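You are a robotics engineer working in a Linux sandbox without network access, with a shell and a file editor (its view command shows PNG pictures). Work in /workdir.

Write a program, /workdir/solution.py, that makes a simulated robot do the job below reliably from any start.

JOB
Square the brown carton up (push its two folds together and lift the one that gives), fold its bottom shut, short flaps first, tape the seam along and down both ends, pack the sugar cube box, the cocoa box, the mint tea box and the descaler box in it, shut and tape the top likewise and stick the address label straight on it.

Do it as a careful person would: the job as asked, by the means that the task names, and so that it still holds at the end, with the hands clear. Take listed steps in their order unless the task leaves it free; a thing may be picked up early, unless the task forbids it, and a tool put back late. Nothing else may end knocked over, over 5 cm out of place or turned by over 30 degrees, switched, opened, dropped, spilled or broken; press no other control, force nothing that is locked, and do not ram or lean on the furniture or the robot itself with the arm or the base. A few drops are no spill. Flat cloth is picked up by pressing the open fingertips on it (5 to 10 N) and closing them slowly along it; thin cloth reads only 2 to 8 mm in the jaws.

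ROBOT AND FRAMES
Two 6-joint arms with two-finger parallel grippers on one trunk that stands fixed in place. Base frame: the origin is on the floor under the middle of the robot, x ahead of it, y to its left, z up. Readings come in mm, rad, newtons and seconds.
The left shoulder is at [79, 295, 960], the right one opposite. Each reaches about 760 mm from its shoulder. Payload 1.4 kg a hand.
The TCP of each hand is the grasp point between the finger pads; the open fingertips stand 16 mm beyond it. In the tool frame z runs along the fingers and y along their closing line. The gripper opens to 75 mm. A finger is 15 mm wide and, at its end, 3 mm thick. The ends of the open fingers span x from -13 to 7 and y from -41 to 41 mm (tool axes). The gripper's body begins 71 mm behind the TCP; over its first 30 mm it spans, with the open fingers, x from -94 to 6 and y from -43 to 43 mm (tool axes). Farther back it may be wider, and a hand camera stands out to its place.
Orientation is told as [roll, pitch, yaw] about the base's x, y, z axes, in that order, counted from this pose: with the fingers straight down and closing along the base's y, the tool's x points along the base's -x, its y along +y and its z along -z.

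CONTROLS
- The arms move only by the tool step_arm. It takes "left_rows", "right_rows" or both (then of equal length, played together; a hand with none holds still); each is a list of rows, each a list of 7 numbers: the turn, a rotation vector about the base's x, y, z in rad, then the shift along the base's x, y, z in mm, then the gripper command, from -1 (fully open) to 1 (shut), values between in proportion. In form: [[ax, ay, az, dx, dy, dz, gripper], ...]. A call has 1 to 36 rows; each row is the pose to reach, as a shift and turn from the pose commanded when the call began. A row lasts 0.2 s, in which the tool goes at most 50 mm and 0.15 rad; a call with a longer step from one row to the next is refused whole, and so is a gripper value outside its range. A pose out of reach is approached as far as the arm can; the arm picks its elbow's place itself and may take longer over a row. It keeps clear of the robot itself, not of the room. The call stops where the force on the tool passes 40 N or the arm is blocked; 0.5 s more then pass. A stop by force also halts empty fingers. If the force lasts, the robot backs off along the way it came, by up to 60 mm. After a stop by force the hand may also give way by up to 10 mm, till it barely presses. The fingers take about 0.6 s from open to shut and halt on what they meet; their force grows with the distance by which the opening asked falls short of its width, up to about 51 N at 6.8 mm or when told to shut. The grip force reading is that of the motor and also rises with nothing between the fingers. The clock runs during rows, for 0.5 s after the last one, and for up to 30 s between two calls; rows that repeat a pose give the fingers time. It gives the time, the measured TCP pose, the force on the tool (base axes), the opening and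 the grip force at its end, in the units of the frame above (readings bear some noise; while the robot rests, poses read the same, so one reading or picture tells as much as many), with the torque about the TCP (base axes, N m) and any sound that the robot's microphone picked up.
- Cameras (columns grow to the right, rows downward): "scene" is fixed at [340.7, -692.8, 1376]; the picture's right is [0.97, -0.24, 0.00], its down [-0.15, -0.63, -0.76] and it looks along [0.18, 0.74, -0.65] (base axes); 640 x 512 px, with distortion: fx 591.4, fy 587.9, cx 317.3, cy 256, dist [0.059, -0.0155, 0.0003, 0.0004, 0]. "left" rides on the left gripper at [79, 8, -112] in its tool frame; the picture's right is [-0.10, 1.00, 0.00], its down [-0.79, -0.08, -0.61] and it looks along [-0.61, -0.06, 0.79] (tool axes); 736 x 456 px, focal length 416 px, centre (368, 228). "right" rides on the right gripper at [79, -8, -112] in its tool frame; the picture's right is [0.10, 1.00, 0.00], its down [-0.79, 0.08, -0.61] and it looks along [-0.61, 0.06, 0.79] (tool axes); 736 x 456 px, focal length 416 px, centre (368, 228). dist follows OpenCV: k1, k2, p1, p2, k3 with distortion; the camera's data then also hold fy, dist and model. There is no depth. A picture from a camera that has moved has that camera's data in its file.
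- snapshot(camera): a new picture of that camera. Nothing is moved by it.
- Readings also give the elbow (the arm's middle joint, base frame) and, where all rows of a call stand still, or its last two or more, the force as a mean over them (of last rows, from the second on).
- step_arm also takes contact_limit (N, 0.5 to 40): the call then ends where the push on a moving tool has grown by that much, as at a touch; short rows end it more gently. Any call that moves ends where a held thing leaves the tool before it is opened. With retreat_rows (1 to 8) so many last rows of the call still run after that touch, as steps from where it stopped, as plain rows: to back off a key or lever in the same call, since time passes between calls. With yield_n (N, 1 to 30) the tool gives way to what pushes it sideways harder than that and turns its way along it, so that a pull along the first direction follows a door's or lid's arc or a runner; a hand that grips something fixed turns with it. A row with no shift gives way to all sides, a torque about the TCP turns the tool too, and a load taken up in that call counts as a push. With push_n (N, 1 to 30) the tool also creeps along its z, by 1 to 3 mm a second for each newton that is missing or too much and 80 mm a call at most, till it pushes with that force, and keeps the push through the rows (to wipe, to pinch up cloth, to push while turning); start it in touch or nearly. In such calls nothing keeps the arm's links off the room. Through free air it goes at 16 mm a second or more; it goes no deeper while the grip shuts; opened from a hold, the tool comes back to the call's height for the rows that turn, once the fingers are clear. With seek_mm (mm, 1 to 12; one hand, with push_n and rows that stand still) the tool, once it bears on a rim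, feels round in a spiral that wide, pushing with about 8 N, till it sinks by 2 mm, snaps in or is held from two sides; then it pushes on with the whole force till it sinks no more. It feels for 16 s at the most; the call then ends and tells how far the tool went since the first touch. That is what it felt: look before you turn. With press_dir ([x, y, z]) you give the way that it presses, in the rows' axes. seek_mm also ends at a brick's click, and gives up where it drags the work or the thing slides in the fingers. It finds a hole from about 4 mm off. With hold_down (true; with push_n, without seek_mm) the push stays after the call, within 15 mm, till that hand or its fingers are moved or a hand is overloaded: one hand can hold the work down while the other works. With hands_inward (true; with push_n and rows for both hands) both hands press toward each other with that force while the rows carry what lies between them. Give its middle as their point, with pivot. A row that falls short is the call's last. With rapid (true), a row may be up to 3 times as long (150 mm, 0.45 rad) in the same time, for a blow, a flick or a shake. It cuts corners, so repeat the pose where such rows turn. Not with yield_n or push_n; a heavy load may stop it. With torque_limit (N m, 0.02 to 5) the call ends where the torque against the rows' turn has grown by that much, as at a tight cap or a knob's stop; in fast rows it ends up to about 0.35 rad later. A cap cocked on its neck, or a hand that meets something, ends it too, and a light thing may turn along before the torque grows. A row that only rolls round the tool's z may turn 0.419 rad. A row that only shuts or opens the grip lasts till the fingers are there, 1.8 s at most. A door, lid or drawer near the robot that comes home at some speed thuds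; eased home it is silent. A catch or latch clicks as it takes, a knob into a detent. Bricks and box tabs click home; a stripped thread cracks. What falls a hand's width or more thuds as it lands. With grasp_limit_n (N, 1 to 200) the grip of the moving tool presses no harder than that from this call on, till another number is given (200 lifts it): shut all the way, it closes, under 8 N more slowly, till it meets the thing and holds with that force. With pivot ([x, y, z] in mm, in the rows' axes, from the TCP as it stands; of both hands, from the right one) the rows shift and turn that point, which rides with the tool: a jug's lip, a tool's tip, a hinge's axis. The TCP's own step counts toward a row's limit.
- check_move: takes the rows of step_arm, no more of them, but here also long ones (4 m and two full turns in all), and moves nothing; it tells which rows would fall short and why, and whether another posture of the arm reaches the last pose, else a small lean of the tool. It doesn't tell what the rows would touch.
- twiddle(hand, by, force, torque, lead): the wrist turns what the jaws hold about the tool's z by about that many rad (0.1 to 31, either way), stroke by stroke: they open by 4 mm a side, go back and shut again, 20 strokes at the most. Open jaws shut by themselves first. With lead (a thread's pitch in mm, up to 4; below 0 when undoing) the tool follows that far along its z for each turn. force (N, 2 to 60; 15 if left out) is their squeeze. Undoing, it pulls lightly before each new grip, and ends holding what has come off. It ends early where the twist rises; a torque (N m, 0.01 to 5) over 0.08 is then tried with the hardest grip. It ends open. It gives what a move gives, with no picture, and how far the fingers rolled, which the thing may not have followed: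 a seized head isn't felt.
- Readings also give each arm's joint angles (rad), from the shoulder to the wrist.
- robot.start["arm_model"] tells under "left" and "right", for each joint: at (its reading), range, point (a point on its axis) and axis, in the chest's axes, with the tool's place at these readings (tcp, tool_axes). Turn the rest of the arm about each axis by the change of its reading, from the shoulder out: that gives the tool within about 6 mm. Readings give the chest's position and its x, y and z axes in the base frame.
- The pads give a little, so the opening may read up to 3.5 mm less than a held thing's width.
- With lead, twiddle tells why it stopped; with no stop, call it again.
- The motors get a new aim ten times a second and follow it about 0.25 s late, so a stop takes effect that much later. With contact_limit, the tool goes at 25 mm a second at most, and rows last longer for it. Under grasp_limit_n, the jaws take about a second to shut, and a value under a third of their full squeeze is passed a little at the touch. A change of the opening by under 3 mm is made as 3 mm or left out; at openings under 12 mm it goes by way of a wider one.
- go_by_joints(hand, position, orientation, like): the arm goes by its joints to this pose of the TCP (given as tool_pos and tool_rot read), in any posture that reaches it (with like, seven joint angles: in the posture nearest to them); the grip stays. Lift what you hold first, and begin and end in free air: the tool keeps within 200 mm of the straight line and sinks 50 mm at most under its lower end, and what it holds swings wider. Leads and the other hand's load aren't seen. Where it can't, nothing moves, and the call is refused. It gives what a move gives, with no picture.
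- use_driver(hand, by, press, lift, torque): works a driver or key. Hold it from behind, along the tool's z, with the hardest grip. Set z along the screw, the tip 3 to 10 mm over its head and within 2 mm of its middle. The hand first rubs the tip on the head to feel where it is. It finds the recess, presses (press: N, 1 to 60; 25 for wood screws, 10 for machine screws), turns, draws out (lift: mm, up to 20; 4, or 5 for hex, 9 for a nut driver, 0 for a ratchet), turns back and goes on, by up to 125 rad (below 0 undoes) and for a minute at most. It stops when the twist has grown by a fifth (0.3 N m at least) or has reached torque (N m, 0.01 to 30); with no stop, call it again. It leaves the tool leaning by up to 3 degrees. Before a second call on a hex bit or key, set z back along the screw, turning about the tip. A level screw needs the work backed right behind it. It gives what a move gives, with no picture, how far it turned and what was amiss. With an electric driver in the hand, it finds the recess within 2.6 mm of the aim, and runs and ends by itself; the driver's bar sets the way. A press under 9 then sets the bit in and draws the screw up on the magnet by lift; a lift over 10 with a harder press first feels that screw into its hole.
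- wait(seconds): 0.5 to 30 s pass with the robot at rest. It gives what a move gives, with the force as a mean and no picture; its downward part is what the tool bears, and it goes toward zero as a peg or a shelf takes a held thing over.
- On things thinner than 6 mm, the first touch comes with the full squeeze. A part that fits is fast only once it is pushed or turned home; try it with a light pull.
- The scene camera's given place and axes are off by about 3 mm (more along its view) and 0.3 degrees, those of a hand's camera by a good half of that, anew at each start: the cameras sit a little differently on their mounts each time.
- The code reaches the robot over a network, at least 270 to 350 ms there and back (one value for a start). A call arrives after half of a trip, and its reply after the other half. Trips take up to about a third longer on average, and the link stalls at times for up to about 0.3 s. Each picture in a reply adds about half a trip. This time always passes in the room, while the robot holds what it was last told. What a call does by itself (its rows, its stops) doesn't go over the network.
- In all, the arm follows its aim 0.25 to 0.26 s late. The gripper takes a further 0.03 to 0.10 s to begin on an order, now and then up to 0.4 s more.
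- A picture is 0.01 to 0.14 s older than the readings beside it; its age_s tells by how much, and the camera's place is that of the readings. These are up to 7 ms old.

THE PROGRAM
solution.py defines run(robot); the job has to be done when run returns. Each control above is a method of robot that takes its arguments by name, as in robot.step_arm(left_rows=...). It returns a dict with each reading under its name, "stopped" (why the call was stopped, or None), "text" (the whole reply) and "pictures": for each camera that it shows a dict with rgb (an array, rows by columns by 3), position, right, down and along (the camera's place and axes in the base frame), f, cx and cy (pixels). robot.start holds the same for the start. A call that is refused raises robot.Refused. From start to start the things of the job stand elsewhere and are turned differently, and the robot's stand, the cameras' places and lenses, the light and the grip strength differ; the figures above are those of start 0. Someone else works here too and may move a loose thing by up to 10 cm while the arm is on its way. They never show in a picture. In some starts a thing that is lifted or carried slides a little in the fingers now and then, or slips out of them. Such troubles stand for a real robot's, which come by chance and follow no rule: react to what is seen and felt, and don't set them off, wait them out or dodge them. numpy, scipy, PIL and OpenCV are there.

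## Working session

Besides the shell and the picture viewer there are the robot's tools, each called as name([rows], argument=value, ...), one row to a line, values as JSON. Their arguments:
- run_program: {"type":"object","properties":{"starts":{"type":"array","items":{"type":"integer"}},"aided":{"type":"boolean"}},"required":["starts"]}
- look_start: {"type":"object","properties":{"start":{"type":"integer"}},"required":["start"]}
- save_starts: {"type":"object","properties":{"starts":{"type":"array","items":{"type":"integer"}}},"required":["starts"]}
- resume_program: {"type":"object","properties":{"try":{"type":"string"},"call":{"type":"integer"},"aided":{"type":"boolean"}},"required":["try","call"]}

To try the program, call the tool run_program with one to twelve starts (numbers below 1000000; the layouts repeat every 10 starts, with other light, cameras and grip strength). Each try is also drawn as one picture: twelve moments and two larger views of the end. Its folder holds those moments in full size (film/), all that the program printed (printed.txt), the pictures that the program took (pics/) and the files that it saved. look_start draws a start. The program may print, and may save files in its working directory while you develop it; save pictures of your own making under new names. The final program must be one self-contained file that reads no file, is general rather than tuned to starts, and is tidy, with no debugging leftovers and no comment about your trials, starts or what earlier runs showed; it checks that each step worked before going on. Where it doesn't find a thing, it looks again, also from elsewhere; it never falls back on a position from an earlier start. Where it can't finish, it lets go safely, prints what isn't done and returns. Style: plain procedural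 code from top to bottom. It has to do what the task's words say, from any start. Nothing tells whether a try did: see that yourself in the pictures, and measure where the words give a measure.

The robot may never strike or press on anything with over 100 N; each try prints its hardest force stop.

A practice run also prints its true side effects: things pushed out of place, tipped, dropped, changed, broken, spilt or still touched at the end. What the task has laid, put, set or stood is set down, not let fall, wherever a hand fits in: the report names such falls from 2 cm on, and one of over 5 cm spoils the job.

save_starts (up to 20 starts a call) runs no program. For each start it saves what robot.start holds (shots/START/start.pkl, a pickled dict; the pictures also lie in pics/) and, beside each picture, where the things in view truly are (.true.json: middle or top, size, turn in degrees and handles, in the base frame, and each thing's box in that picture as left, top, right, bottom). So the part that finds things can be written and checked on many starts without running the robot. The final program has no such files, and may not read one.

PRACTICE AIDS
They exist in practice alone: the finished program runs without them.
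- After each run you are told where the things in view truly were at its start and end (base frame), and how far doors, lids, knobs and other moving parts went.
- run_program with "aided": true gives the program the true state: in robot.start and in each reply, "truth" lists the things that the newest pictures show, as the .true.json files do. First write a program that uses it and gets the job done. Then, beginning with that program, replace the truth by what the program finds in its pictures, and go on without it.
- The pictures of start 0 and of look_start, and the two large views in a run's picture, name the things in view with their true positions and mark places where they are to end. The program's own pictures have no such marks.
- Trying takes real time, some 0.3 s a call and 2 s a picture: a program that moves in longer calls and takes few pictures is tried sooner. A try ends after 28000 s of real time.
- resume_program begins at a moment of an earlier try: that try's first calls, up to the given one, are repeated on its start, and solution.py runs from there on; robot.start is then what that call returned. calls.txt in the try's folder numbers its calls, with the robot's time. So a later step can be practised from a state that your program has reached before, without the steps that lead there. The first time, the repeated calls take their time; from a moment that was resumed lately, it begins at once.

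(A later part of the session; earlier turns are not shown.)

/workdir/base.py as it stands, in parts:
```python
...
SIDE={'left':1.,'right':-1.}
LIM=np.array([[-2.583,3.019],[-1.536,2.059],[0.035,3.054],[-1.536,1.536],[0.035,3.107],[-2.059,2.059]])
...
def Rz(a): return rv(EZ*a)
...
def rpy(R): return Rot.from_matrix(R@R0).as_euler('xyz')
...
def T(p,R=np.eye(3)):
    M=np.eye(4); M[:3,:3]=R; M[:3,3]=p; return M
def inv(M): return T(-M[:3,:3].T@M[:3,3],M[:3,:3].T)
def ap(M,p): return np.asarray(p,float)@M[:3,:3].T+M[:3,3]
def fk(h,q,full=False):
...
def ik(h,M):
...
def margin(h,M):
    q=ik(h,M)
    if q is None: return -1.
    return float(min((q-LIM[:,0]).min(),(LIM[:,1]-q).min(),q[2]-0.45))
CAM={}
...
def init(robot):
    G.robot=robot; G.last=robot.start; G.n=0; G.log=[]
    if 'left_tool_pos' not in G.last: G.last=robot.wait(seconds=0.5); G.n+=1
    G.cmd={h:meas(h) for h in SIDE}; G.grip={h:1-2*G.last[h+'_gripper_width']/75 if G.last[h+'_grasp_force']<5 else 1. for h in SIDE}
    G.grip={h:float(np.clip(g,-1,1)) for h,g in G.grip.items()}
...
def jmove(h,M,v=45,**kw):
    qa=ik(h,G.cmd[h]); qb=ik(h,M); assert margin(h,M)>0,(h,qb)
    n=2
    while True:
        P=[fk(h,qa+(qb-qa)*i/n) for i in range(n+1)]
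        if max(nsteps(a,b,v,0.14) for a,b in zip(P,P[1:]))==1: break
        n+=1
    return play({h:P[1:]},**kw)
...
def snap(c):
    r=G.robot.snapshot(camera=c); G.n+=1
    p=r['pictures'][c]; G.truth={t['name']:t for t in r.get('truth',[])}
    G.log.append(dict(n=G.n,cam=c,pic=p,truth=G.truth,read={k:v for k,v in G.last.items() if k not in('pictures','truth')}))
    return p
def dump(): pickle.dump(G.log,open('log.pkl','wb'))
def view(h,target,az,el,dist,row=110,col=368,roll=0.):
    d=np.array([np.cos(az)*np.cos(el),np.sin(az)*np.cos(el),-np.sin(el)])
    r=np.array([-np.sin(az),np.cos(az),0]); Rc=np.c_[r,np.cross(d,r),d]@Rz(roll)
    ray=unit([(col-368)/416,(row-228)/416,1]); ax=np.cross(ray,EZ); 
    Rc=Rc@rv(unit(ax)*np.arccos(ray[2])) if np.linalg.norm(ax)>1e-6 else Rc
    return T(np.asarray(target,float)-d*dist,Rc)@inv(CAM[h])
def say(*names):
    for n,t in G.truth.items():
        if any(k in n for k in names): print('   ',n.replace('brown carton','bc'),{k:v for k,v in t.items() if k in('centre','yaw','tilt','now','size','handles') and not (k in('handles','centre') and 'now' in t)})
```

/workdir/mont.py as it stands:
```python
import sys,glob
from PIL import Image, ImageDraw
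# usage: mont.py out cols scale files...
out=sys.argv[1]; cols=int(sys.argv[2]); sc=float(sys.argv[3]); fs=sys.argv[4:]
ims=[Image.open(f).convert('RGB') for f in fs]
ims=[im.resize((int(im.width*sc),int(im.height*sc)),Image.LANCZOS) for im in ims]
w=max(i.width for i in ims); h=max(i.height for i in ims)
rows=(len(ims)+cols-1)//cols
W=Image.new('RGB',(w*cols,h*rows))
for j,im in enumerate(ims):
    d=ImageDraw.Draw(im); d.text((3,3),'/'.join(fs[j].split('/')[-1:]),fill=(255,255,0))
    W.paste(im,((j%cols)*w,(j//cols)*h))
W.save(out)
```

```bash
cd /workdir; cat > exp.py <<'EOF'
def tryview(h,target,az,el,dist,zmin=835,**kw):
    best=None
    for roll in np.radians([0,15,-15,30,-30,60,-60,90,-90,120,-120,180]):
        for row in (110,80,150):
            M=view(h,target,np.radians(az),np.radians(el),dist,roll=roll,row=row,**kw)
            low=min(ap(M,p)[2] for p in [(0,40,16),(0,-40,16),(-94,45,-71),(-94,-45,-71),(95,0,-112)])
            if margin(h,M)>0.08 and low>zmin: return M
    print('no view',target,az,el,dist)
VIEWS=[('right',(511,-401,779),0,90,300),('right',(600,-401,779),0,75,230),('right',(600,-401,779),-60,45,250),('right',(600,-401,779),60,45,250),('right',(520,-420,779),90,40,270),('right',(520,-401,779),-90,40,270),('right',(620,-401,779),-90,35,230),('right',(620,-401,779),100,35,230),('right',(500,-401,779),0,45,250),
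 ('right',(800,-120,880),0,25,420),('right',(770,-150,800),0,30,260),
 ('left',(640,215,820),0,45,230),('left',(640,215,820),-70,25,230),('left',(640,215,820),0,75,230)]
def run(robot):
    init(robot)
    for h,*a in VIEWS:
        M=tryview(h,*a)
        if M is None: continue
        jmove(h,M); snap(h); say('gun')
    dump()
EOF
cat base.py exp.py > solution.py; python3 - <<'EOF'
from solution import *
for h,*a in VIEWS:
    M=tryview(h,*a)
    if M is not None: print(a,M[:3,3],np.degrees(rpy(M[:3,:3])),np.degrees(ik(h,M)))
EOF
```

```text
[(511, -401, 779), 0, 90, 300] [ 510.8 -369.3  945.4] [-2.2 21.9 83.9] [  4.2  45.   56.3  80.4 111.9 -79.8]
[(600, -401, 779), 0, 75, 230] [ 574.8 -369.3  872.1] [-18.1  19.5  78.3] [  4.   49.6  66.3  50.8 112.9 -80.1]
[(600, -401, 779), -60, 45, 250] [ 570.3 -349.   883.8] [  2.5 -22.9 -66.2] [ -3.5  51.2  52.4  63.1 109.   60. ]
[(600, -401, 779), 60, 45, 250] [ 562.3 -449.3  883. ] [ -9.  -22.6  68.9] [-18.9  53.   49.6  66.8  68.  -84. ]
no view (520, -420, 779) 90 40 270
[(520, -401, 779), -90, 40, 270] [ 520.2 -316.9  891. ] [  3.1 -27.9 -96.4] [  2.8  44.9  62.2  74.4 118.   98.9]
no view (620, -401, 779) -90 35 230
no view (620, -401, 779) 100 35 230
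[(500, -401, 779), 0, 45, 250] [ 440.1 -400.8  883.8] [  2.5 -22.9  -6.2] [-16.5  19.  105.   33.9  83.6  -9.6]
[(800, -120, 880), 0, 25, 420] [ 553.8 -119.8 1029.8] [  5.3 -42.8  -7.7] [ 23.1  30.2  62.4  46.8 105.5  23. ]
[(770, -150, 800), 0, 30, 260] [ 675.9 -158.   889.8] [ 20.  -34.3 -23.9] [11.5 65.3 31.4 44.2 91.6 28.6]
[(640, 215, 820), 0, 45, 230] [594.3 214.8 910.6] [ -2.5 -22.9   6.2] [ 9.  55.8 38.8 62.7 93.5 14. ]
[(640, 215, 820), -70, 25, 230] [606.6 282.1 888.5] [ 13.2 -42.4 -81.2] [ -6.   50.5  58.   51.7  49.9 -74.7]
[(640, 215, 820), 0, 75, 230] [615.3 246.7 913.2] [-14.   22.7  89.9] [-5.5 60.9 36.3 70.  66.7 89.9]
```

run_program(starts=[0], aided=true)

```text
start 0: the program ran to its end; ended at 43 s after 22 calls; force stops 0; side effects: none; picture: runs/004_start0/film.png
truly, at the start (base frame, mm): brown carton middle [504.0, -58.0, 752.0], turned -106.0 degrees; sugar cube box middle [401.0, 209.0, 768.0], turned -18.0 degrees; brown carton inside top [461.0, -46.0, 828.0], turned -106.0 degrees; cocoa box middle [410.0, 299.0, 770.0], turned -9.0 degrees; mint tea box middle [548.0, 166.0, 770.0], turned -7.0 degrees; descaler box middle [545.0, 283.0, 765.0], turned -19.0 degrees; address label middle [659.0, 215.0, 825.0], turned -108.0 degrees; brown carton front bottom flap middle [418.0, -33.0, 752.0], turned to 0.0 degrees (shut 90.0, open 0.0); brown carton left bottom flap middle [431.0, -6.0, 758.0], turned to 0.0 degrees (shut 90.0, open 0.0); brown carton back bottom flap middle [376.0, -177.0, 761.0], turned to 0.0 degrees (shut 90.0, open 0.0); brown carton right bottom flap middle [372.0, -207.0, 754.0], turned to -0.0 degrees (shut 90.0, open 0.0); brown carton left wall middle [512.0, -29.0, 758.0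], turned to 2.0 degrees (shut 90.0, open 0.0); brown carton back wall middle [462.0, -202.0, 761.0], turned to 178.0 degrees (shut 90.0, open 0.0); brown carton right wall middle [453.0, -231.0, 754.0], turned to 2.0 degrees (shut 90.0, open 0.0); brown carton left top flap middle [594.0, -53.0, 758.0], turned to 0.0 degrees (shut 90.0, open 0.0); brown carton front top flap middle [589.0, -83.0, 752.0], turned to 0.0 degrees (shut 90.0, open 0.0)
truly, at the end (base frame, mm): sugar cube box middle [401.0, 209.0, 768.0], turned -18.0 degrees; brown carton inside top [461.0, -46.0, 828.0], turned -106.0 degrees; cocoa box middle [410.0, 299.0, 770.0], turned -9.0 degrees; mint tea box middle [548.0, 166.0, 770.0], turned -7.0 degrees; descaler box middle [545.0, 283.0, 765.0], turned -19.0 degrees; address label middle [659.0, 215.0, 825.0], turned -108.0 degrees; label feeder middle [684.0, 207.0, 787.0], turned -108.0 degrees; carton leaflet middle [830.0, -112.0, 883.0], turned -92.0 degrees; brown carton front top flap middle [589.0, -83.0, 752.0], turned to 0.0 degrees (shut 90.0, open 0.0); brown carton left top flap middle [594.0, -53.0, 758.0], turned to 0.0 degrees (shut 90.0, open 0.0); brown carton back top flap middle [547.0, -227.0, 761.0], turned to 0.0 degrees (shut 90.0, open 0.0); brown carton right top flap middle [535.0, -255.0, 754.0], turned to -0.0 degrees (shut 90.0, open 0.0); brown carton left wall middle [512.0, -29.0, 758.0], turned to 2.0 degrees (shut 90.0, open 0.0); brown carton back wall middle [462.0, -202.0, 761.0], turned to 178.0 degrees (shut 90.0, open 0.0); brown carton right wall middle [453.0, -231.0, 754.0], turned to 2.0 degrees (shut 90.0, open 0.0); red tape gun middle [511.0, -401.0, 779.0], turned -6.0 degrees
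truly, parts that move: brown carton front bottom flap turns from 90 (shut) to 0 (open) degrees: 0 at the start, 0 to 0 on the way, 0 at the end; brown carton left bottom flap turns from 90 (shut) to 0 (open) degrees: 0 at the start, 0 to 0 on the way, 0 at the end; brown carton back bottom flap turns from 90 (shut) to 0 (open) degrees: 0 at the start, 0 to 0 on the way, 0 at the end; brown carton right bottom flap turns from 90 (shut) to 0 (open) degrees: -0 at the start, -0 to -0 on the way, -0 at the end; brown carton left wall turns from 90 (shut) to 0 (open) degrees: 2 at the start, 2 to 2 on the way, 2 at the end; brown carton back wall turns from 90 (shut) to 0 (open) degrees: 178 at the start, 178 to 178 on the way, 178 at the end; brown carton right wall turns from 90 (shut) to 0 (open) degrees: 2 at the start, 2 to 2 on the way, 2 at the end; brown carton left top flap turns from 90 (shut) to 0 (open) degrees: 0 at the start, 0 to 0 on the way, 0 at the end
#1 t=3.1 R [ 509.8 -366.4  947.3] e=[-1.   2.9  1.9] F=[-7.8 -0.5 -1.9] w=75.0/0.0; 
    red tape gun {'centre': [511.0, -401.0, 779.0], 'size': [307.0, 125.0, 58.0], 'yaw': -6.0, 'tilt': 0, 'handles': [[416.0, -408.0, 779.0]]}
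#3 t=5.1 R [ 576.7 -365.3  881. ] e=[1.9 4.  8.9] F=[0.8 0.9 2.4] w=75.0/0.0; 
    red tape gun {'centre': [511.0, -401.0, 779.0], 'size': [307.0, 125.0, 58.0], 'yaw': -6.0, 'tilt': 0, 'handles': [[416.0, -408.0, 779.0]]}
#5 t=10.3 R [ 570.5 -348.3  885.8] e=[0.2 0.7 2. ] F=[-4.5  0.8 -0.6] w=75.0/0.1; 
    red tape gun {'centre': [511.0, -401.0, 779.0], 'size': [307.0, 125.0, 58.0], 'yaw': -6.0, 'tilt': 0, 'handles': [[416.0, -408.0, 779.0]]}
#7 t=15.0 R [ 562.5 -448.3  887.2] e=[0.2 1.  4.2] F=[-13.2   4.8  -2.7] w=75.0/0.1; 
    red tape gun {'centre': [511.0, -401.0, 779.0], 'size': [307.0, 125.0, 58.0], 'yaw': -6.0, 'tilt': 0, 'handles': [[416.0, -408.0, 779.0]]}
no view (520, -420, 779) 90 40 270
#9 t=20.9 R [ 522.1 -317.   883.6] e=[ 1.9 -0.1 -7.4] F=[ 3.1  0.6 -1. ] w=75.0/0.0; 
    red tape gun {'centre': [511.0, -401.0, 779.0], 'size': [307.0, 125.0, 58.0], 'yaw': -6.0, 'tilt': 0, 'handles': [[416.0, -408.0, 779.0]]}
no view (620, -401, 779) -90 35 230
no view (620, -401, 779) 100 35 230
#11 t=24.9 R [ 440.  -400.9  880. ] e=[-0.1 -0.1 -3.8] F=[ 7.1 -2.6  0.7] w=75.0/0.1; 
    red tape gun {'centre': [511.0, -401.0, 779.0], 'size': [307.0, 125.0, 58.0], 'yaw': -6.0, 'tilt': 0, 'handles': [[416.0, -408.0, 779.0]]}
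#13 t=28.0 R [ 553.9 -118.9 1032. ] e=[0.1 0.9 2.2] F=[-8.  -3.8 -5. ] w=75.0/0.0; 
#15 t=30.3 R [ 671.7 -158.1  892.1] e=[-4.2 -0.1  2.3] F=[-10.3  -1.3  -0.5] w=75.0/0.1; 
    red tape gun {'centre': [511.0, -401.0, 779.0], 'size': [307.0, 125.0, 58.0], 'yaw': -6.0, 'tilt': 0, 'handles': [[416.0, -408.0, 779.0]]}
#17 t=33.3 L [592.  212.5 911. ] e=[-2.3 -2.3  0.4] F=[ 7.8 -0.9  2.2] w=75.0/0.1; 
    red tape gun {'centre': [511.0, -401.0, 779.0], 'size': [307.0, 125.0, 58.0], 'yaw': -6.0, 'tilt': 0, 'handles': [[416.0, -408.0, 779.0]]}
#19 t=36.9 L [605.  282.1 879. ] e=[-1.6  0.  -9.5] F=[10.5  2.4  0.3] w=75.0/0.1; 
#21 t=42.6 L [615.7 246.3 918.8] e=[ 0.4 -0.4  5.6] F=[-8.8 -1.  -1.6] w=75.0/0.1; 
    red tape gun {'centre': [511.0, -401.0, 779.0], 'size': [307.0, 125.0, 58.0], 'yaw': -6.0, 'tilt': 0, 'handles': [[416.0, -408.0, 779.0]]}
```

```bash
cd /workdir; ls runs/004_start0/pics/*.png; python3 mont.py tmp/m.png 2 1 $(ls runs/004_start0/pics/*_right.png | sed -n 2,7p);python3 mont.py tmp/m2.png 2 1 $(ls runs/004_start0/pics/*_right.png | sed -n 8,9p) $(ls runs/004_start0/pics/*_left.png | sed -n 2,5p)
```

```text
runs/004_start0/pics/000_left.png
runs/004_start0/pics/000_right.png
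runs/004_start0/pics/000_scene.png
runs/004_start0/pics/002_right.png
runs/004_start0/pics/005_right.png
runs/004_start0/pics/008_right.png
runs/004_start0/pics/010_right.png
runs/004_start0/pics/014_right.png
runs/004_start0/pics/016_right.png
runs/004_start0/pics/019_right.png
runs/004_start0/pics/021_right.png
runs/004_start0/pics/024_left.png
runs/004_start0/pics/026_left.png
runs/004_start0/pics/029_left.png
```

View /workdir/tmp/m.png

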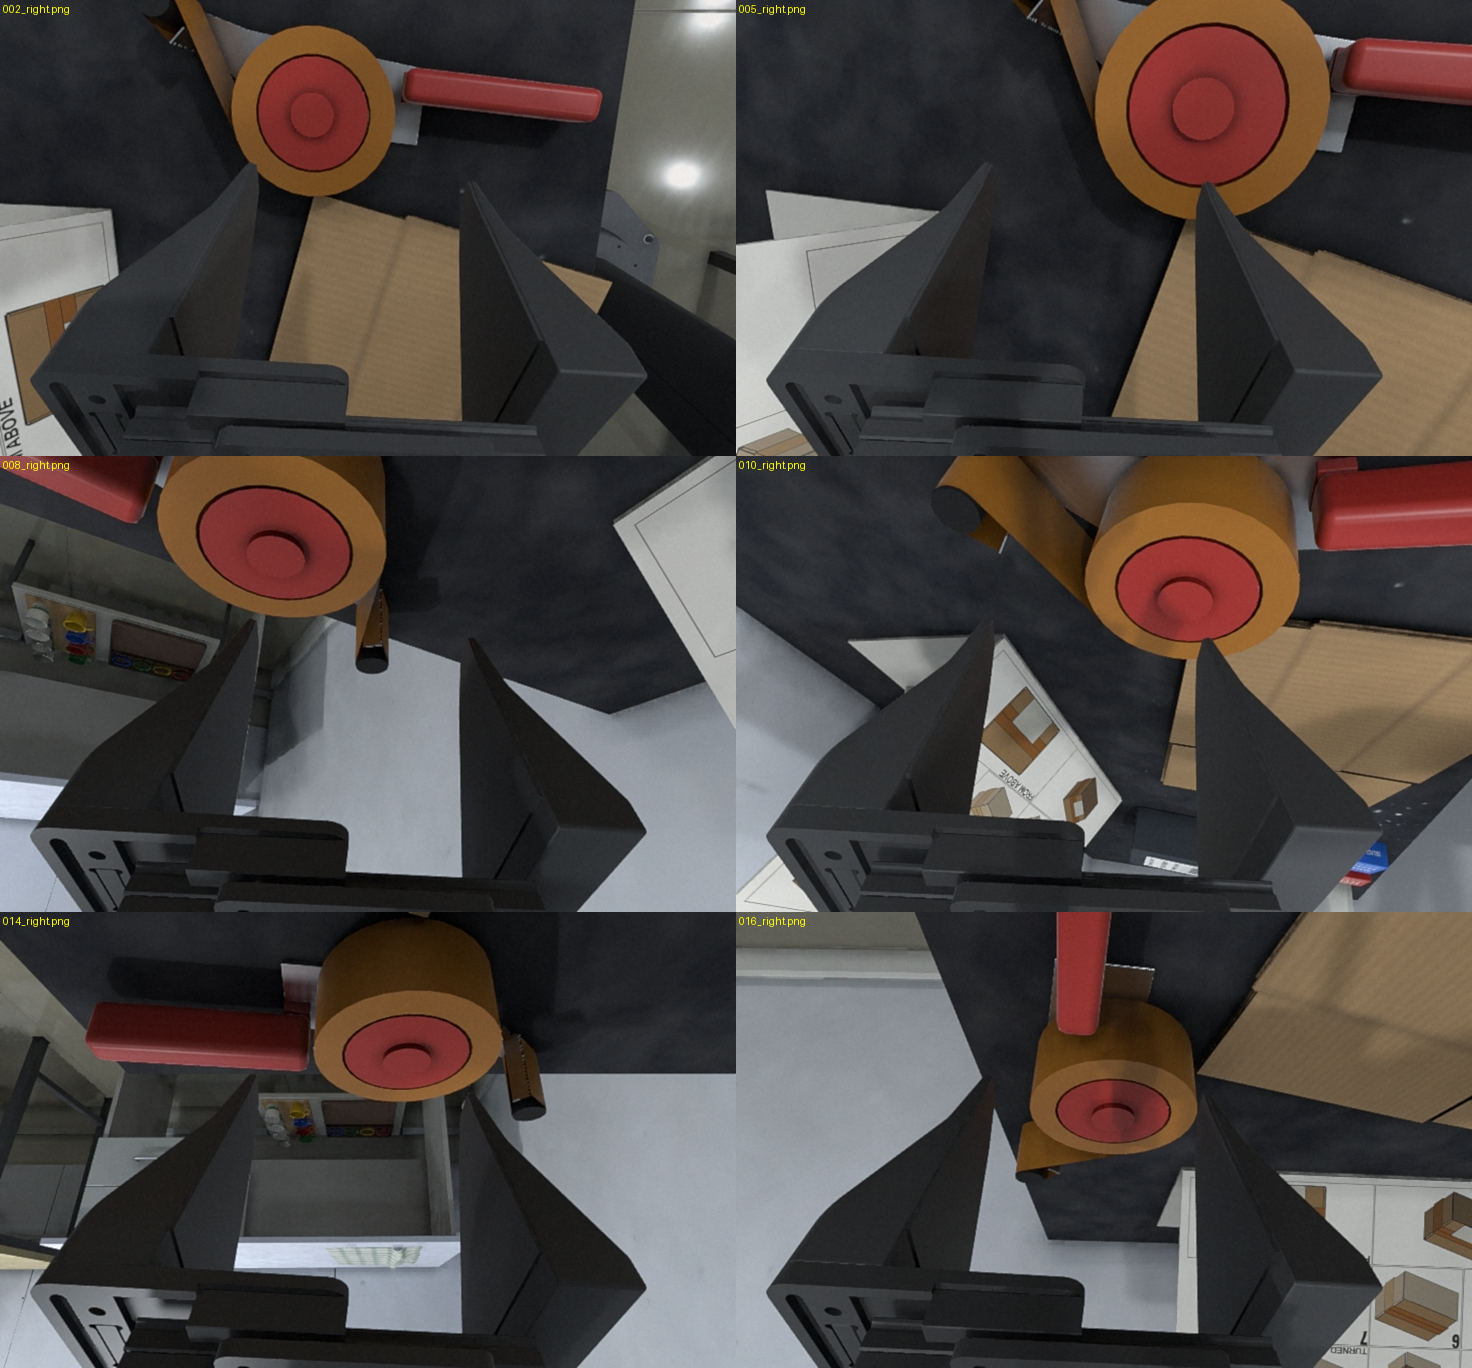

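View /workdir/tmp/m2.png

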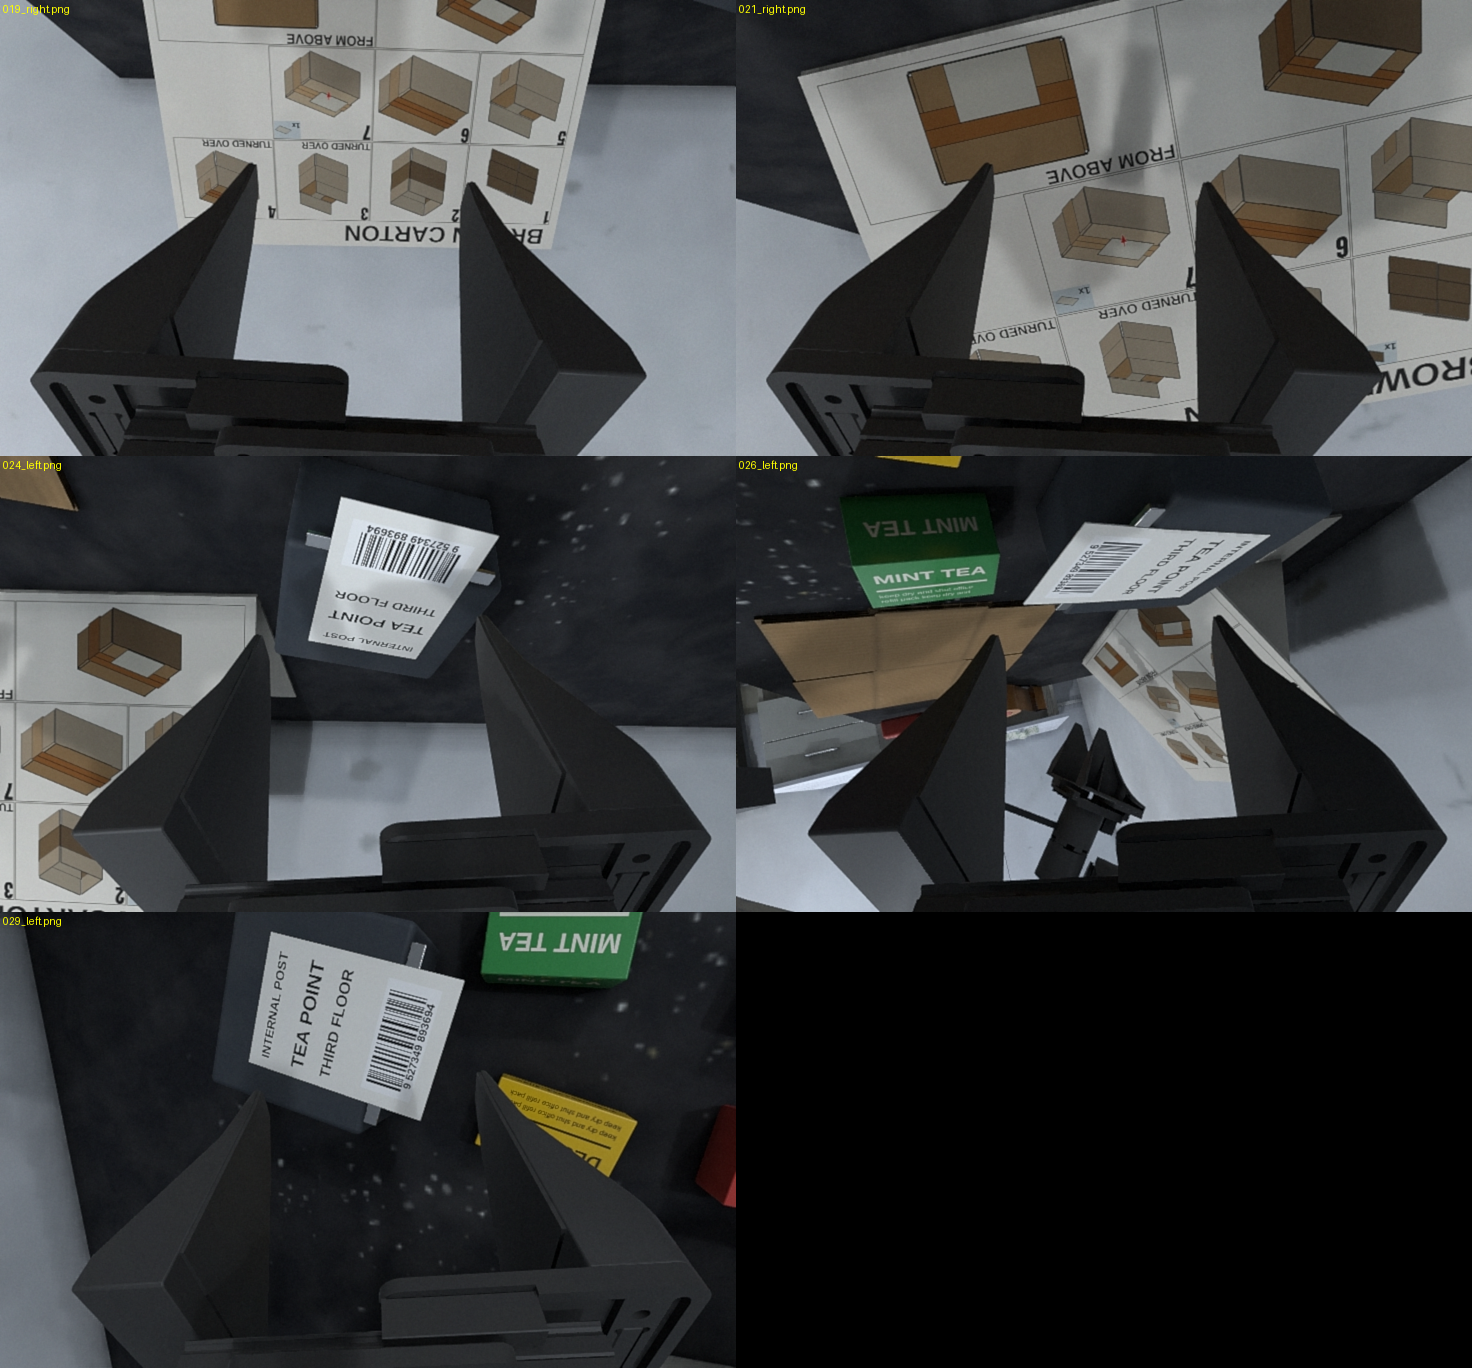

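```bash
cd /workdir; cat > exp.py <<'EOF'
HANDPTS=np.array([(0,40,16),(0,-40,16),(-94,45,-71),(-94,-45,-71),(100,0,-112),(-44,0,-240.)])
def okpose(h,q):
    M=fk(h,q); P=ap(M,HANDPTS)
    return P[:,2].min()>845 and P[:,0].max()<700 and P[:,0].min()>200 and (P[:,1]*SIDE[h]).min()>-250
def samples(h,C,n,rng,q0):
    out=[]; 
    U=[(-105,-120),(-105,0),(-105,120),(75,125),(75,-125),(255,-125),(255,0),(255,125)]
    P=ap(C,[(u,w,5) for u,w in U])
    while len(out)<n:
        q=rng.uniform(LIM[:,0]+0.1,LIM[:,1]-0.1); q[0]=rng.uniform(-0.3,1.3); q[2]=rng.uniform(0.6,2.6)
        if not okpose(h,q): continue
        X=ap(inv(fk(h,q)@CAM[h]),P)
        if X[:,2].min()<80 or X[:,2].mean()>450: continue
        u=X[:,:2]/X[:,2:]*416+[368,228]
        vis=(u[:,0]>0)&(u[:,0]<736)&(u[:,1]>0)&((u[:,1]<170)|((u[:,1]<350)&(u[:,0]>260)&(u[:,0]<460))|((u[:,1]<280)&(abs(u[:,0]-368)>260)))
        if vis.sum()<5: continue
        if all(okpose(h,q0+(q-q0)*t) for t in np.linspace(0.1,1,10)): out.append(q); q0=q
    return out
def run(robot):
    init(robot); snap('scene')
    tr={t['name']:t for t in robot.start['truth']}
    c=tr['brown carton']; C=T([*c['centre'][:2],750],Rz(np.radians(c['yaw'])))
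    rng=np.random.default_rng(int(c['centre'][0]))
    park={h:fk(h,[-0.9,0.0,1.7,1.2,1.57,0]) for h in SIDE}
    jmove('left',park['left']); jmove('right',park['right']); snap('scene')
    for h in ('right','left'):
        M=fk(h,[0.3,0.2,1.5,1.2,1.57,0]); jmove(h,M)
        for q in samples(h,C,30,rng,ik(h,M)):
            jmove(h,fk(h,q),quiet=True); snap(h)
        jmove(h,M); jmove(h,park[h])
    dump()
EOF
cat base.py exp.py > solution.py; time python3 - <<'EOF'
from solution import *
C=T([504,-58,750],Rz(np.radians(-106)))
for h in SIDE:
  for q in samples(h,C,4,np.random.default_rng(0),np.array([0.3,0.2,1.5,1.2,1.57,0])): print(np.degrees(q),fk(h,q)[:3,3])
EOF
```

```text
[ -1.4  21.1 128.8  10.6  27.9  31.9] [362.3 149.3 888.4]
[ 26.3  -5.3 127.   22.   60.2  76.9] [315.7  40.3 980.4]
[ -0.5  28.6 125.3 -29.    8.2  87.5] [412.6 132.  965.9]
[ 24.2  25.3 105.   26.7  50.6 -60.1] [417.9  56.  868.2]
[ 10.6 -14.7 111.6  54.9  71.1  74.8] [ 333.9 -153.2 1048.1]
[-11.6  10.4  99.7  72.7  66.6 -27.8] [ 332.2 -307.4  959.1]
[ -4.9  19.8 107.7  37.8  60.5 -32.7] [ 427.1 -270.2  874.5]
[ 43.2  13.6 104.   38.8 104.4  82.1] [365.2 -11.9 928.4]
real	0m1.159s
user	0m1.172s
sys	0m0.091s
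```

run_program(starts=[2,4,7,14], aided=true)

```text
start 2: the program ran to its end; ended at 231 s after 130 calls; force stops 0; side effects: none; picture: runs/005_start2/film.png
truly, at the start (base frame, mm): brown carton middle [455.0, 44.0, 752.0], turned -90.0 degrees; sugar cube box middle [360.0, 244.0, 768.0], turned 0.0 degrees; brown carton inside top [410.0, 44.0, 828.0], turned -90.0 degrees; cocoa box middle [360.0, 344.0, 770.0], turned 0.0 degrees; mint tea box middle [485.0, 244.0, 770.0], turned 0.0 degrees; descaler box middle [485.0, 344.0, 765.0], turned 0.0 degrees; address label middle [614.0, 269.0, 825.0], turned -90.0 degrees; brown carton front bottom flap middle [366.0, 44.0, 752.0], turned to 0.0 degrees (shut 90.0, open 0.0); brown carton left bottom flap middle [370.0, 74.0, 758.0], turned to 0.0 degrees (shut 90.0, open 0.0); brown carton back bottom flap middle [366.0, -106.0, 761.0], turned to 0.0 degrees (shut 90.0, open 0.0); brown carton right bottom flap middle [370.0, -136.0, 754.0], turned to -0.0 degrees (shut 90.0, open 0.0); brown carton left wall middle [455.0, 74.0, 758.0], turned to 2.0 degrees (shut 90.0, open 0.0); brown carton back wall middle [455.0, -106.0, 761.0], turned to 178.0 degrees (shut 90.0, open 0.0); brown carton right wall middle [455.0, -136.0, 754.0], turned to 2.0 degrees (shut 90.0, open 0.0); brown carton left top flap middle [540.0, 74.0, 758.0], turned to 0.0 degrees (shut 90.0, open 0.0); brown carton front top flap middle [544.0, 44.0, 752.0], turned to 0.0 degrees (shut 90.0, open 0.0)
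truly, at the end (base frame, mm): sugar cube box middle [360.0, 244.0, 768.0], turned 0.0 degrees; brown carton inside top [410.0, 44.0, 828.0], turned -90.0 degrees; cocoa box middle [360.0, 344.0, 770.0], turned 0.0 degrees; mint tea box middle [485.0, 244.0, 770.0], turned 0.0 degrees; descaler box middle [485.0, 344.0, 765.0], turned 0.0 degrees; address label middle [614.0, 269.0, 825.0], turned -90.0 degrees; teal t-shirt middle [438.0, 592.0, 799.0], its own corners (two of the hem, then the upper outer ends) [[445.0, 500.0, 758.0], [420.0, 603.0, 757.0], [562.0, 512.0, 767.0], [378.0, 525.0, 756.0]], the middle of its top edge [469.0, 701.0, 759.0], 12% lying open; kit crate middle [460.0, 601.0, 792.0], turned 0.0 degrees; red tape gun middle [479.0, -331.0, 779.0], turned 0.0 degrees
truly, parts that move: brown carton front bottom flap turns from 90 (shut) to 0 (open) degrees: 0 at the start, 0 to 0 on the way, 0 at the end; brown carton left bottom flap turns from 90 (shut) to 0 (open) degrees: 0 at the start, 0 to 0 on the way, 0 at the end; brown carton back bottom flap turns from 90 (shut) to 0 (open) degrees: 0 at the start, 0 to 0 on the way, 0 at the end; brown carton right bottom flap turns from 90 (shut) to 0 (open) degrees: -0 at the start, -0 to -0 on the way, -0 at the end; brown carton left wall turns from 90 (shut) to 0 (open) degrees: 2 at the start, 2 to 2 on the way, 2 at the end; brown carton back wall turns from 90 (shut) to 0 (open) degrees: 178 at the start, 178 to 178 on the way, 178 at the end; brown carton right wall turns from 90 (shut) to 0 (open) degrees: 2 at the start, 2 to 2 on the way, 2 at the end; brown carton left top flap turns from 90 (shut) to 0 (open) degrees: 0 at the start, 0 to 0 on the way, 0 at the end
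#2 t=2.6 L [ 236.8  523.3 1007.8] e=[-0.7 -0.2 -0.3] F=[ 0.7  0.1 -0.7] w=75.0/0.1; 
#3 t=6.6 R [ 236.7 -523.5 1006.2] e=[-0.8  0.  -1.9] F=[ 4.8 -4.9  4.1] w=75.0/0.1; 
#5 t=9.9 R [ 377.8 -200.5 1002.5] e=[-5.  -0.5 -0.3] F=[-1.8 -1.8 -1.7] w=75.0/0.0; 
#66 t=122.5 R [ 382.7 -201.  1001.8] e=[-0.1 -1.  -1. ] F=[-5.6 -0.6 -3.8] w=75.0/0.1; 
#67 t=125.3 R [ 238. -526. 1006.] e=[ 0.5 -2.5 -2.1] F=[ 1.4 -0.6  1.1] w=75.0/0.0; 
#68 t=128.2 L [ 379.2  200.1 1003.6] e=[-3.6  0.1  0.8] F=[ 1.1  1.7 -0.4] w=75.0/0.1; 
#129 t=228.0 L [ 382.6  200.8 1002.9] e=[-0.2  0.8  0.1] F=[-3.7  2.2 -2.4] w=75.0/0.1; 
#130 t=230.8 L [ 239.8  526.4 1008.3] e=[2.3 2.9 0.2] F=[4.4 4.7 3. ] w=75.0/0.1;

start 4: the program ran to its end; ended at 257 s after 130 calls; force stops 0; side effects: none; picture: runs/005_start4/film.png
truly, at the start (base frame, mm): brown carton middle [405.0, -56.0, 752.0], turned -90.0 degrees; sugar cube box middle [310.0, 144.0, 768.0], turned 0.0 degrees; brown carton inside top [360.0, -56.0, 828.0], turned -90.0 degrees; cocoa box middle [310.0, 244.0, 770.0], turned 0.0 degrees; mint tea box middle [435.0, 144.0, 770.0], turned 0.0 degrees; descaler box middle [435.0, 244.0, 765.0], turned 0.0 degrees; address label middle [564.0, 169.0, 825.0], turned -90.0 degrees; brown carton left bottom flap middle [320.0, -26.0, 758.0], turned to 0.0 degrees (shut 90.0, open 0.0); brown carton front bottom flap middle [316.0, -56.0, 752.0], turned to 0.0 degrees (shut 90.0, open 0.0); brown carton left wall middle [405.0, -26.0, 758.0], turned to 2.0 degrees (shut 90.0, open 0.0); brown carton back bottom flap middle [316.0, -206.0, 761.0], turned to 0.0 degrees (shut 90.0, open 0.0); brown carton right bottom flap middle [320.0, -236.0, 754.0], turned to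 -0.0 degrees (shut 90.0, open 0.0); brown carton back wall middle [405.0, -206.0, 761.0], turned to 178.0 degrees (shut 90.0, open 0.0); brown carton left top flap middle [490.0, -26.0, 758.0], turned to 0.0 degrees (shut 90.0, open 0.0); brown carton right wall middle [405.0, -236.0, 754.0], turned to 2.0 degrees (shut 90.0, open 0.0); brown carton front top flap middle [494.0, -56.0, 752.0], turned to 0.0 degrees (shut 90.0, open 0.0)
truly, at the end (base frame, mm): brown carton middle [405.0, -56.0, 752.0], turned -90.0 degrees; sugar cube box middle [310.0, 144.0, 768.0], turned 0.0 degrees; brown carton inside top [360.0, -56.0, 828.0], turned -90.0 degrees; cocoa box middle [310.0, 244.0, 770.0], turned 0.0 degrees; mint tea box middle [435.0, 144.0, 770.0], turned 0.0 degrees; descaler box middle [435.0, 244.0, 765.0], turned 0.0 degrees; address label middle [564.0, 169.0, 825.0], turned -90.0 degrees; teal t-shirt middle [387.0, 493.0, 799.0], its own corners (two of the hem, then the upper outer ends) [[395.0, 400.0, 758.0], [369.0, 503.0, 757.0], [511.0, 412.0, 767.0], [328.0, 425.0, 756.0]], the middle of its top edge [419.0, 601.0, 759.0], 12% lying open; kit crate middle [410.0, 501.0, 792.0], turned 0.0 degrees; red tape gun middle [430.0, -431.0, 779.0], turned 0.0 degrees; brown carton back bottom flap middle [316.0, -206.0, 761.0], turned to 0.0 degrees (shut 90.0, open 0.0); brown carton right wall middle [405.0, -236.0, 754.0], turned to 2.0 degrees (shut 90.0, open 0.0); brown carton back wall middle [405.0, -206.0, 761.0], turned to 178.0 degrees (shut 90.0, open 0.0)
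truly, parts that move: brown carton left bottom flap turns from 90 (shut) to 0 (open) degrees: 0 at the start, 0 to 0 on the way, 0 at the end; brown carton front bottom flap turns from 90 (shut) to 0 (open) degrees: 0 at the start, 0 to 0 on the way, 0 at the end; brown carton left wall turns from 90 (shut) to 0 (open) degrees: 2 at the start, 2 to 2 on the way, 2 at the end; brown carton back bottom flap turns from 90 (shut) to 0 (open) degrees: 0 at the start, 0 to 0 on the way, 0 at the end; brown carton right bottom flap turns from 90 (shut) to 0 (open) degrees: -0 at the start, -0 to -0 on the way, -0 at the end; brown carton back wall turns from 90 (shut) to 0 (open) degrees: 178 at the start, 178 to 178 on the way, 178 at the end; brown carton left top flap turns from 90 (shut) to 0 (open) degrees: 0 at the start, 0 to 0 on the way, 0 at the end; brown carton right wall turns from 90 (shut) to 0 (open) degrees: 2 at the start, 2 to 2 on the way, 2 at the end
#2 t=3.2 L [ 237.2  521.2 1008. ] e=[-0.3 -2.3 -0.1] F=[3.7 3.4 4.2] w=75.0/0.0; 
#3 t=6.7 R [ 233.4 -526.1 1007.6] e=[-4.1 -2.6 -0.5] F=[ 2.7 -3.6  2.6] w=75.0/0.2; 
#5 t=10.1 R [ 382.5 -202.  1004.1] e=[-0.3 -2.   1.3] F=[-1.7 -0.3 -0.3] w=75.0/0.1; 
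#66 t=131.6 R [ 383.9 -202.3 1000.6] e=[ 1.1 -2.3 -2.2] F=[ 2.9 -0.1  1.3] w=75.0/0.0; 
#67 t=134.4 R [ 237.9 -529.3 1008.5] e=[ 0.4 -5.8  0.4] F=[ 1.2 -1.1  0.4] w=75.0/0.2; 
#68 t=137.3 L [ 380.   202.6 1003.8] e=[-2.8  2.6  1. ] F=[-3.3  2.9 -3.3] w=75.0/0.1; 
#129 t=253.9 L [384.4 199.3 993.5] e=[ 1.6 -0.7 -9.3] F=[ 0.1  0.1 -2.9] w=75.0/0.1; 
#130 t=256.7 L [ 239.2  526.1 1008. ] e=[ 1.7  2.6 -0.1] F=[5.4 3.4 2.2] w=75.0/0.1;

start 7: the program ran to its end; ended at 269 s after 130 calls; force stops 0; side effects: none; picture: runs/005_start7/film.png
truly, at the start (base frame, mm): brown carton middle [528.0, -33.0, 752.0], turned -98.0 degrees; sugar cube box middle [405.0, 127.0, 768.0], turned 2.0 degrees; brown carton inside top [484.0, -27.0, 828.0], turned -98.0 degrees; cocoa box middle [400.0, 220.0, 770.0], turned -14.0 degrees; mint tea box middle [521.0, 132.0, 770.0], turned -21.0 degrees; descaler box middle [527.0, 240.0, 765.0], turned 16.0 degrees; address label middle [688.0, 152.0, 825.0], turned -100.0 degrees; brown carton back bottom flap middle [419.0, -169.0, 761.0], turned to 0.0 degrees (shut 90.0, open 0.0); brown carton front bottom flap middle [440.0, -20.0, 752.0], turned to 0.0 degrees (shut 90.0, open 0.0); brown carton left bottom flap middle [448.0, 9.0, 758.0], turned to 0.0 degrees (shut 90.0, open 0.0); brown carton right bottom flap middle [418.0, -199.0, 754.0], turned to -0.0 degrees (shut 90.0, open 0.0); brown carton back wall middle [506.0, -181.0, 761.0], turned to 178.0 degrees (shut 90.0, open 0.0); brown carton left wall middle [532.0, -3.0, 758.0], turned to 2.0 degrees (shut 90.0, open 0.0); brown carton right wall middle [502.0, -211.0, 754.0], turned to 2.0 degrees (shut 90.0, open 0.0); brown carton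 back top flap middle [594.0, -194.0, 761.0], turned to 0.0 degrees (shut 90.0, open 0.0); brown carton left top flap middle [616.0, -15.0, 758.0], turned to 0.0 degrees (shut 90.0, open 0.0)
truly, at the end (base frame, mm): sugar cube box middle [405.0, 127.0, 768.0], turned 2.0 degrees; brown carton inside top [484.0, -27.0, 828.0], turned -98.0 degrees; cocoa box middle [400.0, 220.0, 770.0], turned -14.0 degrees; mint tea box middle [521.0, 132.0, 770.0], turned -21.0 degrees; descaler box middle [527.0, 240.0, 765.0], turned 16.0 degrees; address label middle [688.0, 152.0, 825.0], turned -100.0 degrees; teal t-shirt middle [488.0, 492.0, 799.0], its own corners (two of the hem, then the upper outer ends) [[495.0, 400.0, 758.0], [470.0, 503.0, 757.0], [611.0, 412.0, 767.0], [428.0, 425.0, 756.0]], the middle of its top edge [519.0, 601.0, 759.0], 12% lying open; kit crate middle [510.0, 501.0, 792.0], turned 0.0 degrees; red tape gun middle [529.0, -428.0, 779.0], turned 9.0 degrees; brown carton right bottom flap middle [418.0, -199.0, 754.0], turned to -0.0 degrees (shut 90.0, open 0.0)
truly, parts that move: brown carton back bottom flap turns from 90 (shut) to 0 (open) degrees: 0 at the start, 0 to 0 on the way, 0 at the end; brown carton front bottom flap turns from 90 (shut) to 0 (open) degrees: 0 at the start, 0 to 0 on the way, 0 at the end; brown carton left bottom flap turns from 90 (shut) to 0 (open) degrees: 0 at the start, 0 to 0 on the way, 0 at the end; brown carton right bottom flap turns from 90 (shut) to 0 (open) degrees: -0 at the start, -0 to -0 on the way, -0 at the end; brown carton back wall turns from 90 (shut) to 0 (open) degrees: 178 at the start, 178 to 178 on the way, 178 at the end; brown carton left wall turns from 90 (shut) to 0 (open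) degrees: 2 at the start, 2 to 2 on the way, 2 at the end; brown carton right wall turns from 90 (shut) to 0 (open) degrees: 2 at the start, 2 to 2 on the way, 2 at the end; brown carton back top flap turns from 90 (shut) to 0 (open) degrees: 0 at the start, 0 to 0 on the way, 0 at the end
#2 t=3.2 L [ 238.4  522.7 1006.6] e=[ 0.9 -0.8 -1.5] F=[4.  4.7 3.5] w=75.1/0.1; 
#3 t=6.6 R [ 236.4 -524.1 1006.6] e=[-1.1 -0.6 -1.5] F=[ 4.6 -4.1  2.6] w=75.1/0.0; 
#5 t=9.9 R [ 381.8 -200.9 1003.8] e=[-1.  -0.9  1. ] F=[-5.3 -1.8 -2.6] w=75.1/0.0; 
#66 t=141.7 R [ 382.6 -203.2 1003.1] e=[-0.2 -3.2  0.3] F=[-5.5 -2.4 -3.8] w=75.1/0.0; 
#67 t=144.5 R [ 238.2 -526.6 1008. ] e=[ 0.7 -3.1 -0.1] F=[ 3.2 -3.7  0.4] w=75.1/0.0; 
#68 t=147.3 L [ 380.   199.9 1002.9] e=[-2.8 -0.1  0.1] F=[-5.1  2.1 -3.6] w=75.1/0.0; 
#129 t=266.2 L [ 380.3  197.5 1002.8] e=[-2.5 -2.5 -0. ] F=[-5.   0.5 -4.1] w=75.1/0.2; 
#130 t=269.1 L [ 238.4  527.3 1006.3] e=[ 0.9  3.8 -1.8] F=[3.1 2.2 2.2] w=75.1/0.1;

start 14: the program ran to its end; ended at 257 s after 130 calls; force stops 0; side effects: none; picture: runs/005_start14/film.png
truly, at the start (base frame, mm): brown carton middle [405.0, -56.0, 752.0], turned -90.0 degrees; sugar cube box middle [310.0, 144.0, 768.0], turned 0.0 degrees; brown carton inside top [360.0, -56.0, 828.0], turned -90.0 degrees; cocoa box middle [310.0, 244.0, 770.0], turned 0.0 degrees; mint tea box middle [435.0, 144.0, 770.0], turned 0.0 degrees; descaler box middle [435.0, 244.0, 765.0], turned 0.0 degrees; address label middle [564.0, 169.0, 825.0], turned -90.0 degrees; brown carton front bottom flap middle [316.0, -56.0, 752.0], turned to 0.0 degrees (shut 90.0, open 0.0); brown carton left bottom flap middle [320.0, -26.0, 758.0], turned to 0.0 degrees (shut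 90.0, open 0.0); brown carton left wall middle [405.0, -26.0, 758.0], turned to 2.0 degrees (shut 90.0, open 0.0); brown carton back bottom flap middle [316.0, -206.0, 761.0], turned to 0.0 degrees (shut 90.0, open 0.0); brown carton back wall middle [405.0, -206.0, 761.0], turned to 178.0 degrees (shut 90.0, open 0.0); brown carton right bottom flap middle [320.0, -236.0, 754.0], turned to -0.0 degrees (shut 90.0, open 0.0); brown carton right wall middle [405.0, -236.0, 754.0], turned to 2.0 degrees (shut 90.0, open 0.0); brown carton left top flap middle [490.0, -26.0, 758.0], turned to 0.0 degrees (shut 90.0, open 0.0); brown carton front top flap middle [494.0, -56.0, 752.0], turned to 0.0 degrees (shut 90.0, open 0.0)
truly, at the end (base frame, mm): brown carton middle [405.0, -56.0, 752.0], turned -90.0 degrees; sugar cube box middle [310.0, 144.0, 768.0], turned 0.0 degrees; brown carton inside top [360.0, -56.0, 828.0], turned -90.0 degrees; cocoa box middle [310.0, 244.0, 770.0], turned 0.0 degrees; mint tea box middle [435.0, 144.0, 770.0], turned 0.0 degrees; address label middle [564.0, 169.0, 825.0], turned -90.0 degrees; teal t-shirt middle [388.0, 492.0, 799.0], its own corners (two of the hem, then the upper outer ends) [[395.0, 400.0, 758.0], [370.0, 503.0, 757.0], [511.0, 412.0, 767.0], [328.0, 425.0, 756.0]], the middle of its top edge [419.0, 601.0, 759.0], 12% lying open; kit crate middle [410.0, 501.0, 792.0], turned 0.0 degrees; red tape gun middle [429.0, -431.0, 779.0], turned 0.0 degrees; brown carton right bottom flap middle [320.0, -236.0, 754.0], turned to -0.0 degrees (shut 90.0, open 0.0); brown carton back bottom flap middle [316.0, -206.0, 761.0], turned to 0.0 degrees (shut 90.0, open 0.0); brown carton back wall middle [405.0, -206.0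, 761.0], turned to 178.0 degrees (shut 90.0, open 0.0)
truly, parts that move: brown carton front bottom flap turns from 90 (shut) to 0 (open) degrees: 0 at the start, 0 to 0 on the way, 0 at the end; brown carton left bottom flap turns from 90 (shut) to 0 (open) degrees: 0 at the start, 0 to 0 on the way, 0 at the end; brown carton left wall turns from 90 (shut) to 0 (open) degrees: 2 at the start, 2 to 2 on the way, 2 at the end; brown carton back bottom flap turns from 90 (shut) to 0 (open) degrees: 0 at the start, 0 to 0 on the way, 0 at the end; brown carton back wall turns from 90 (shut) to 0 (open) degrees: 178 at the start, 178 to 178 on the way, 178 at the end; brown carton right bottom flap turns from 90 (shut) to 0 (open) degrees: -0 at the start, -0 to -0 on the way, -0 at the end; brown carton right wall turns from 90 (shut) to 0 (open) degrees: 2 at the start, 2 to 2 on the way, 2 at the end; brown carton left top flap turns from 90 (shut) to 0 (open) degrees: 0 at the start, 0 to 0 on the way, 0 at the end
#2 t=3.0 L [ 237.5  523.5 1007.1] e=[-0. -0. -1.] F=[4.5 4.5 2.5] w=75.1/0.0; 
#3 t=6.3 R [ 237.  -524.3 1006.8] e=[-0.5 -0.8 -1.3] F=[ 1.6 -1.8  1.7] w=75.1/0.0; 
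#5 t=9.6 R [ 381.2 -199.9 1002.6] e=[-1.6  0.1 -0.2] F=[-5.9 -1.6 -3.6] w=75.1/0.0; 
#66 t=131.0 R [ 382.8 -200.5  999.6] e=[ 0.  -0.5 -3.2] F=[-0.6 -0.9 -1.1] w=75.1/0.1; 
#67 t=134.0 R [ 238.6 -524.3 1007.1] e=[ 1.1 -0.8 -1. ] F=[ 3.2 -4.   4.2] w=75.1/0.1; 
#68 t=137.1 L [ 380.   200.8 1004. ] e=[-2.8  0.8  1.2] F=[ 1.4 -1.3  0.9] w=75.1/0.1; 
#129 t=253.6 L [383.7 199.3 994.9] e=[ 0.9 -0.7 -7.9] F=[ 0.9  0.2 -2.9] w=75.1/0.1; 
#130 t=256.4 L [ 239.9  525.6 1007.6] e=[ 2.4  2.1 -0.5] F=[3.1 2.8 1.4] w=75.1/0.2;
```

```bash
cd /workdir; python3 - <<'EOF'
from base import *
from PIL import Image
L=pickle.load(open('runs/005_start2/log.pkl','rb'))
def rect(p,z,x0,x1,y0,y1,s=2):
    X,Y=np.meshgrid(np.arange(x0,x1,1/s),np.arange(y1,y0,-1/s))
    P=np.stack([X,Y,X*0+z],-1).reshape(-1,3)
    R=np.array([p['right'],p['down'],p['along']]); Q=(P-p['position'])@R.T
    K=np.array([[p['f'],0,p['cx']],[0,p.get('fy',p['f']),p['cy']],[0,0,1]])
    u=cv2.projectPoints(Q,np.zeros(3),np.zeros(3),K,np.array(p.get('dist',np.zeros(5)),float))[0].reshape(*X.shape,2).astype('f4')
    return cv2.remap(p['rgb'],u[...,0],u[...,1],cv2.INTER_CUBIC)
a=rect(L[1]['pic'],761,300,660,-420,180,2)
Image.fromarray(np.rot90(a)).save('tmp/m.png')
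for h in SIDE:
    ims=np.array([l['pic']['rgb'] for l in L if l['cam']==h]).astype(float)
    b=(ims[...,0]-ims[...,2]).max(0)
    Image.fromarray(np.clip(b*5,0,255).astype('u1')).save(f'tmp/mask_{h}.png')
EOF
python3 mont.py tmp/m2.png 2 1 tmp/mask_left.png tmp/mask_right.png
```

```text
(no output)
```

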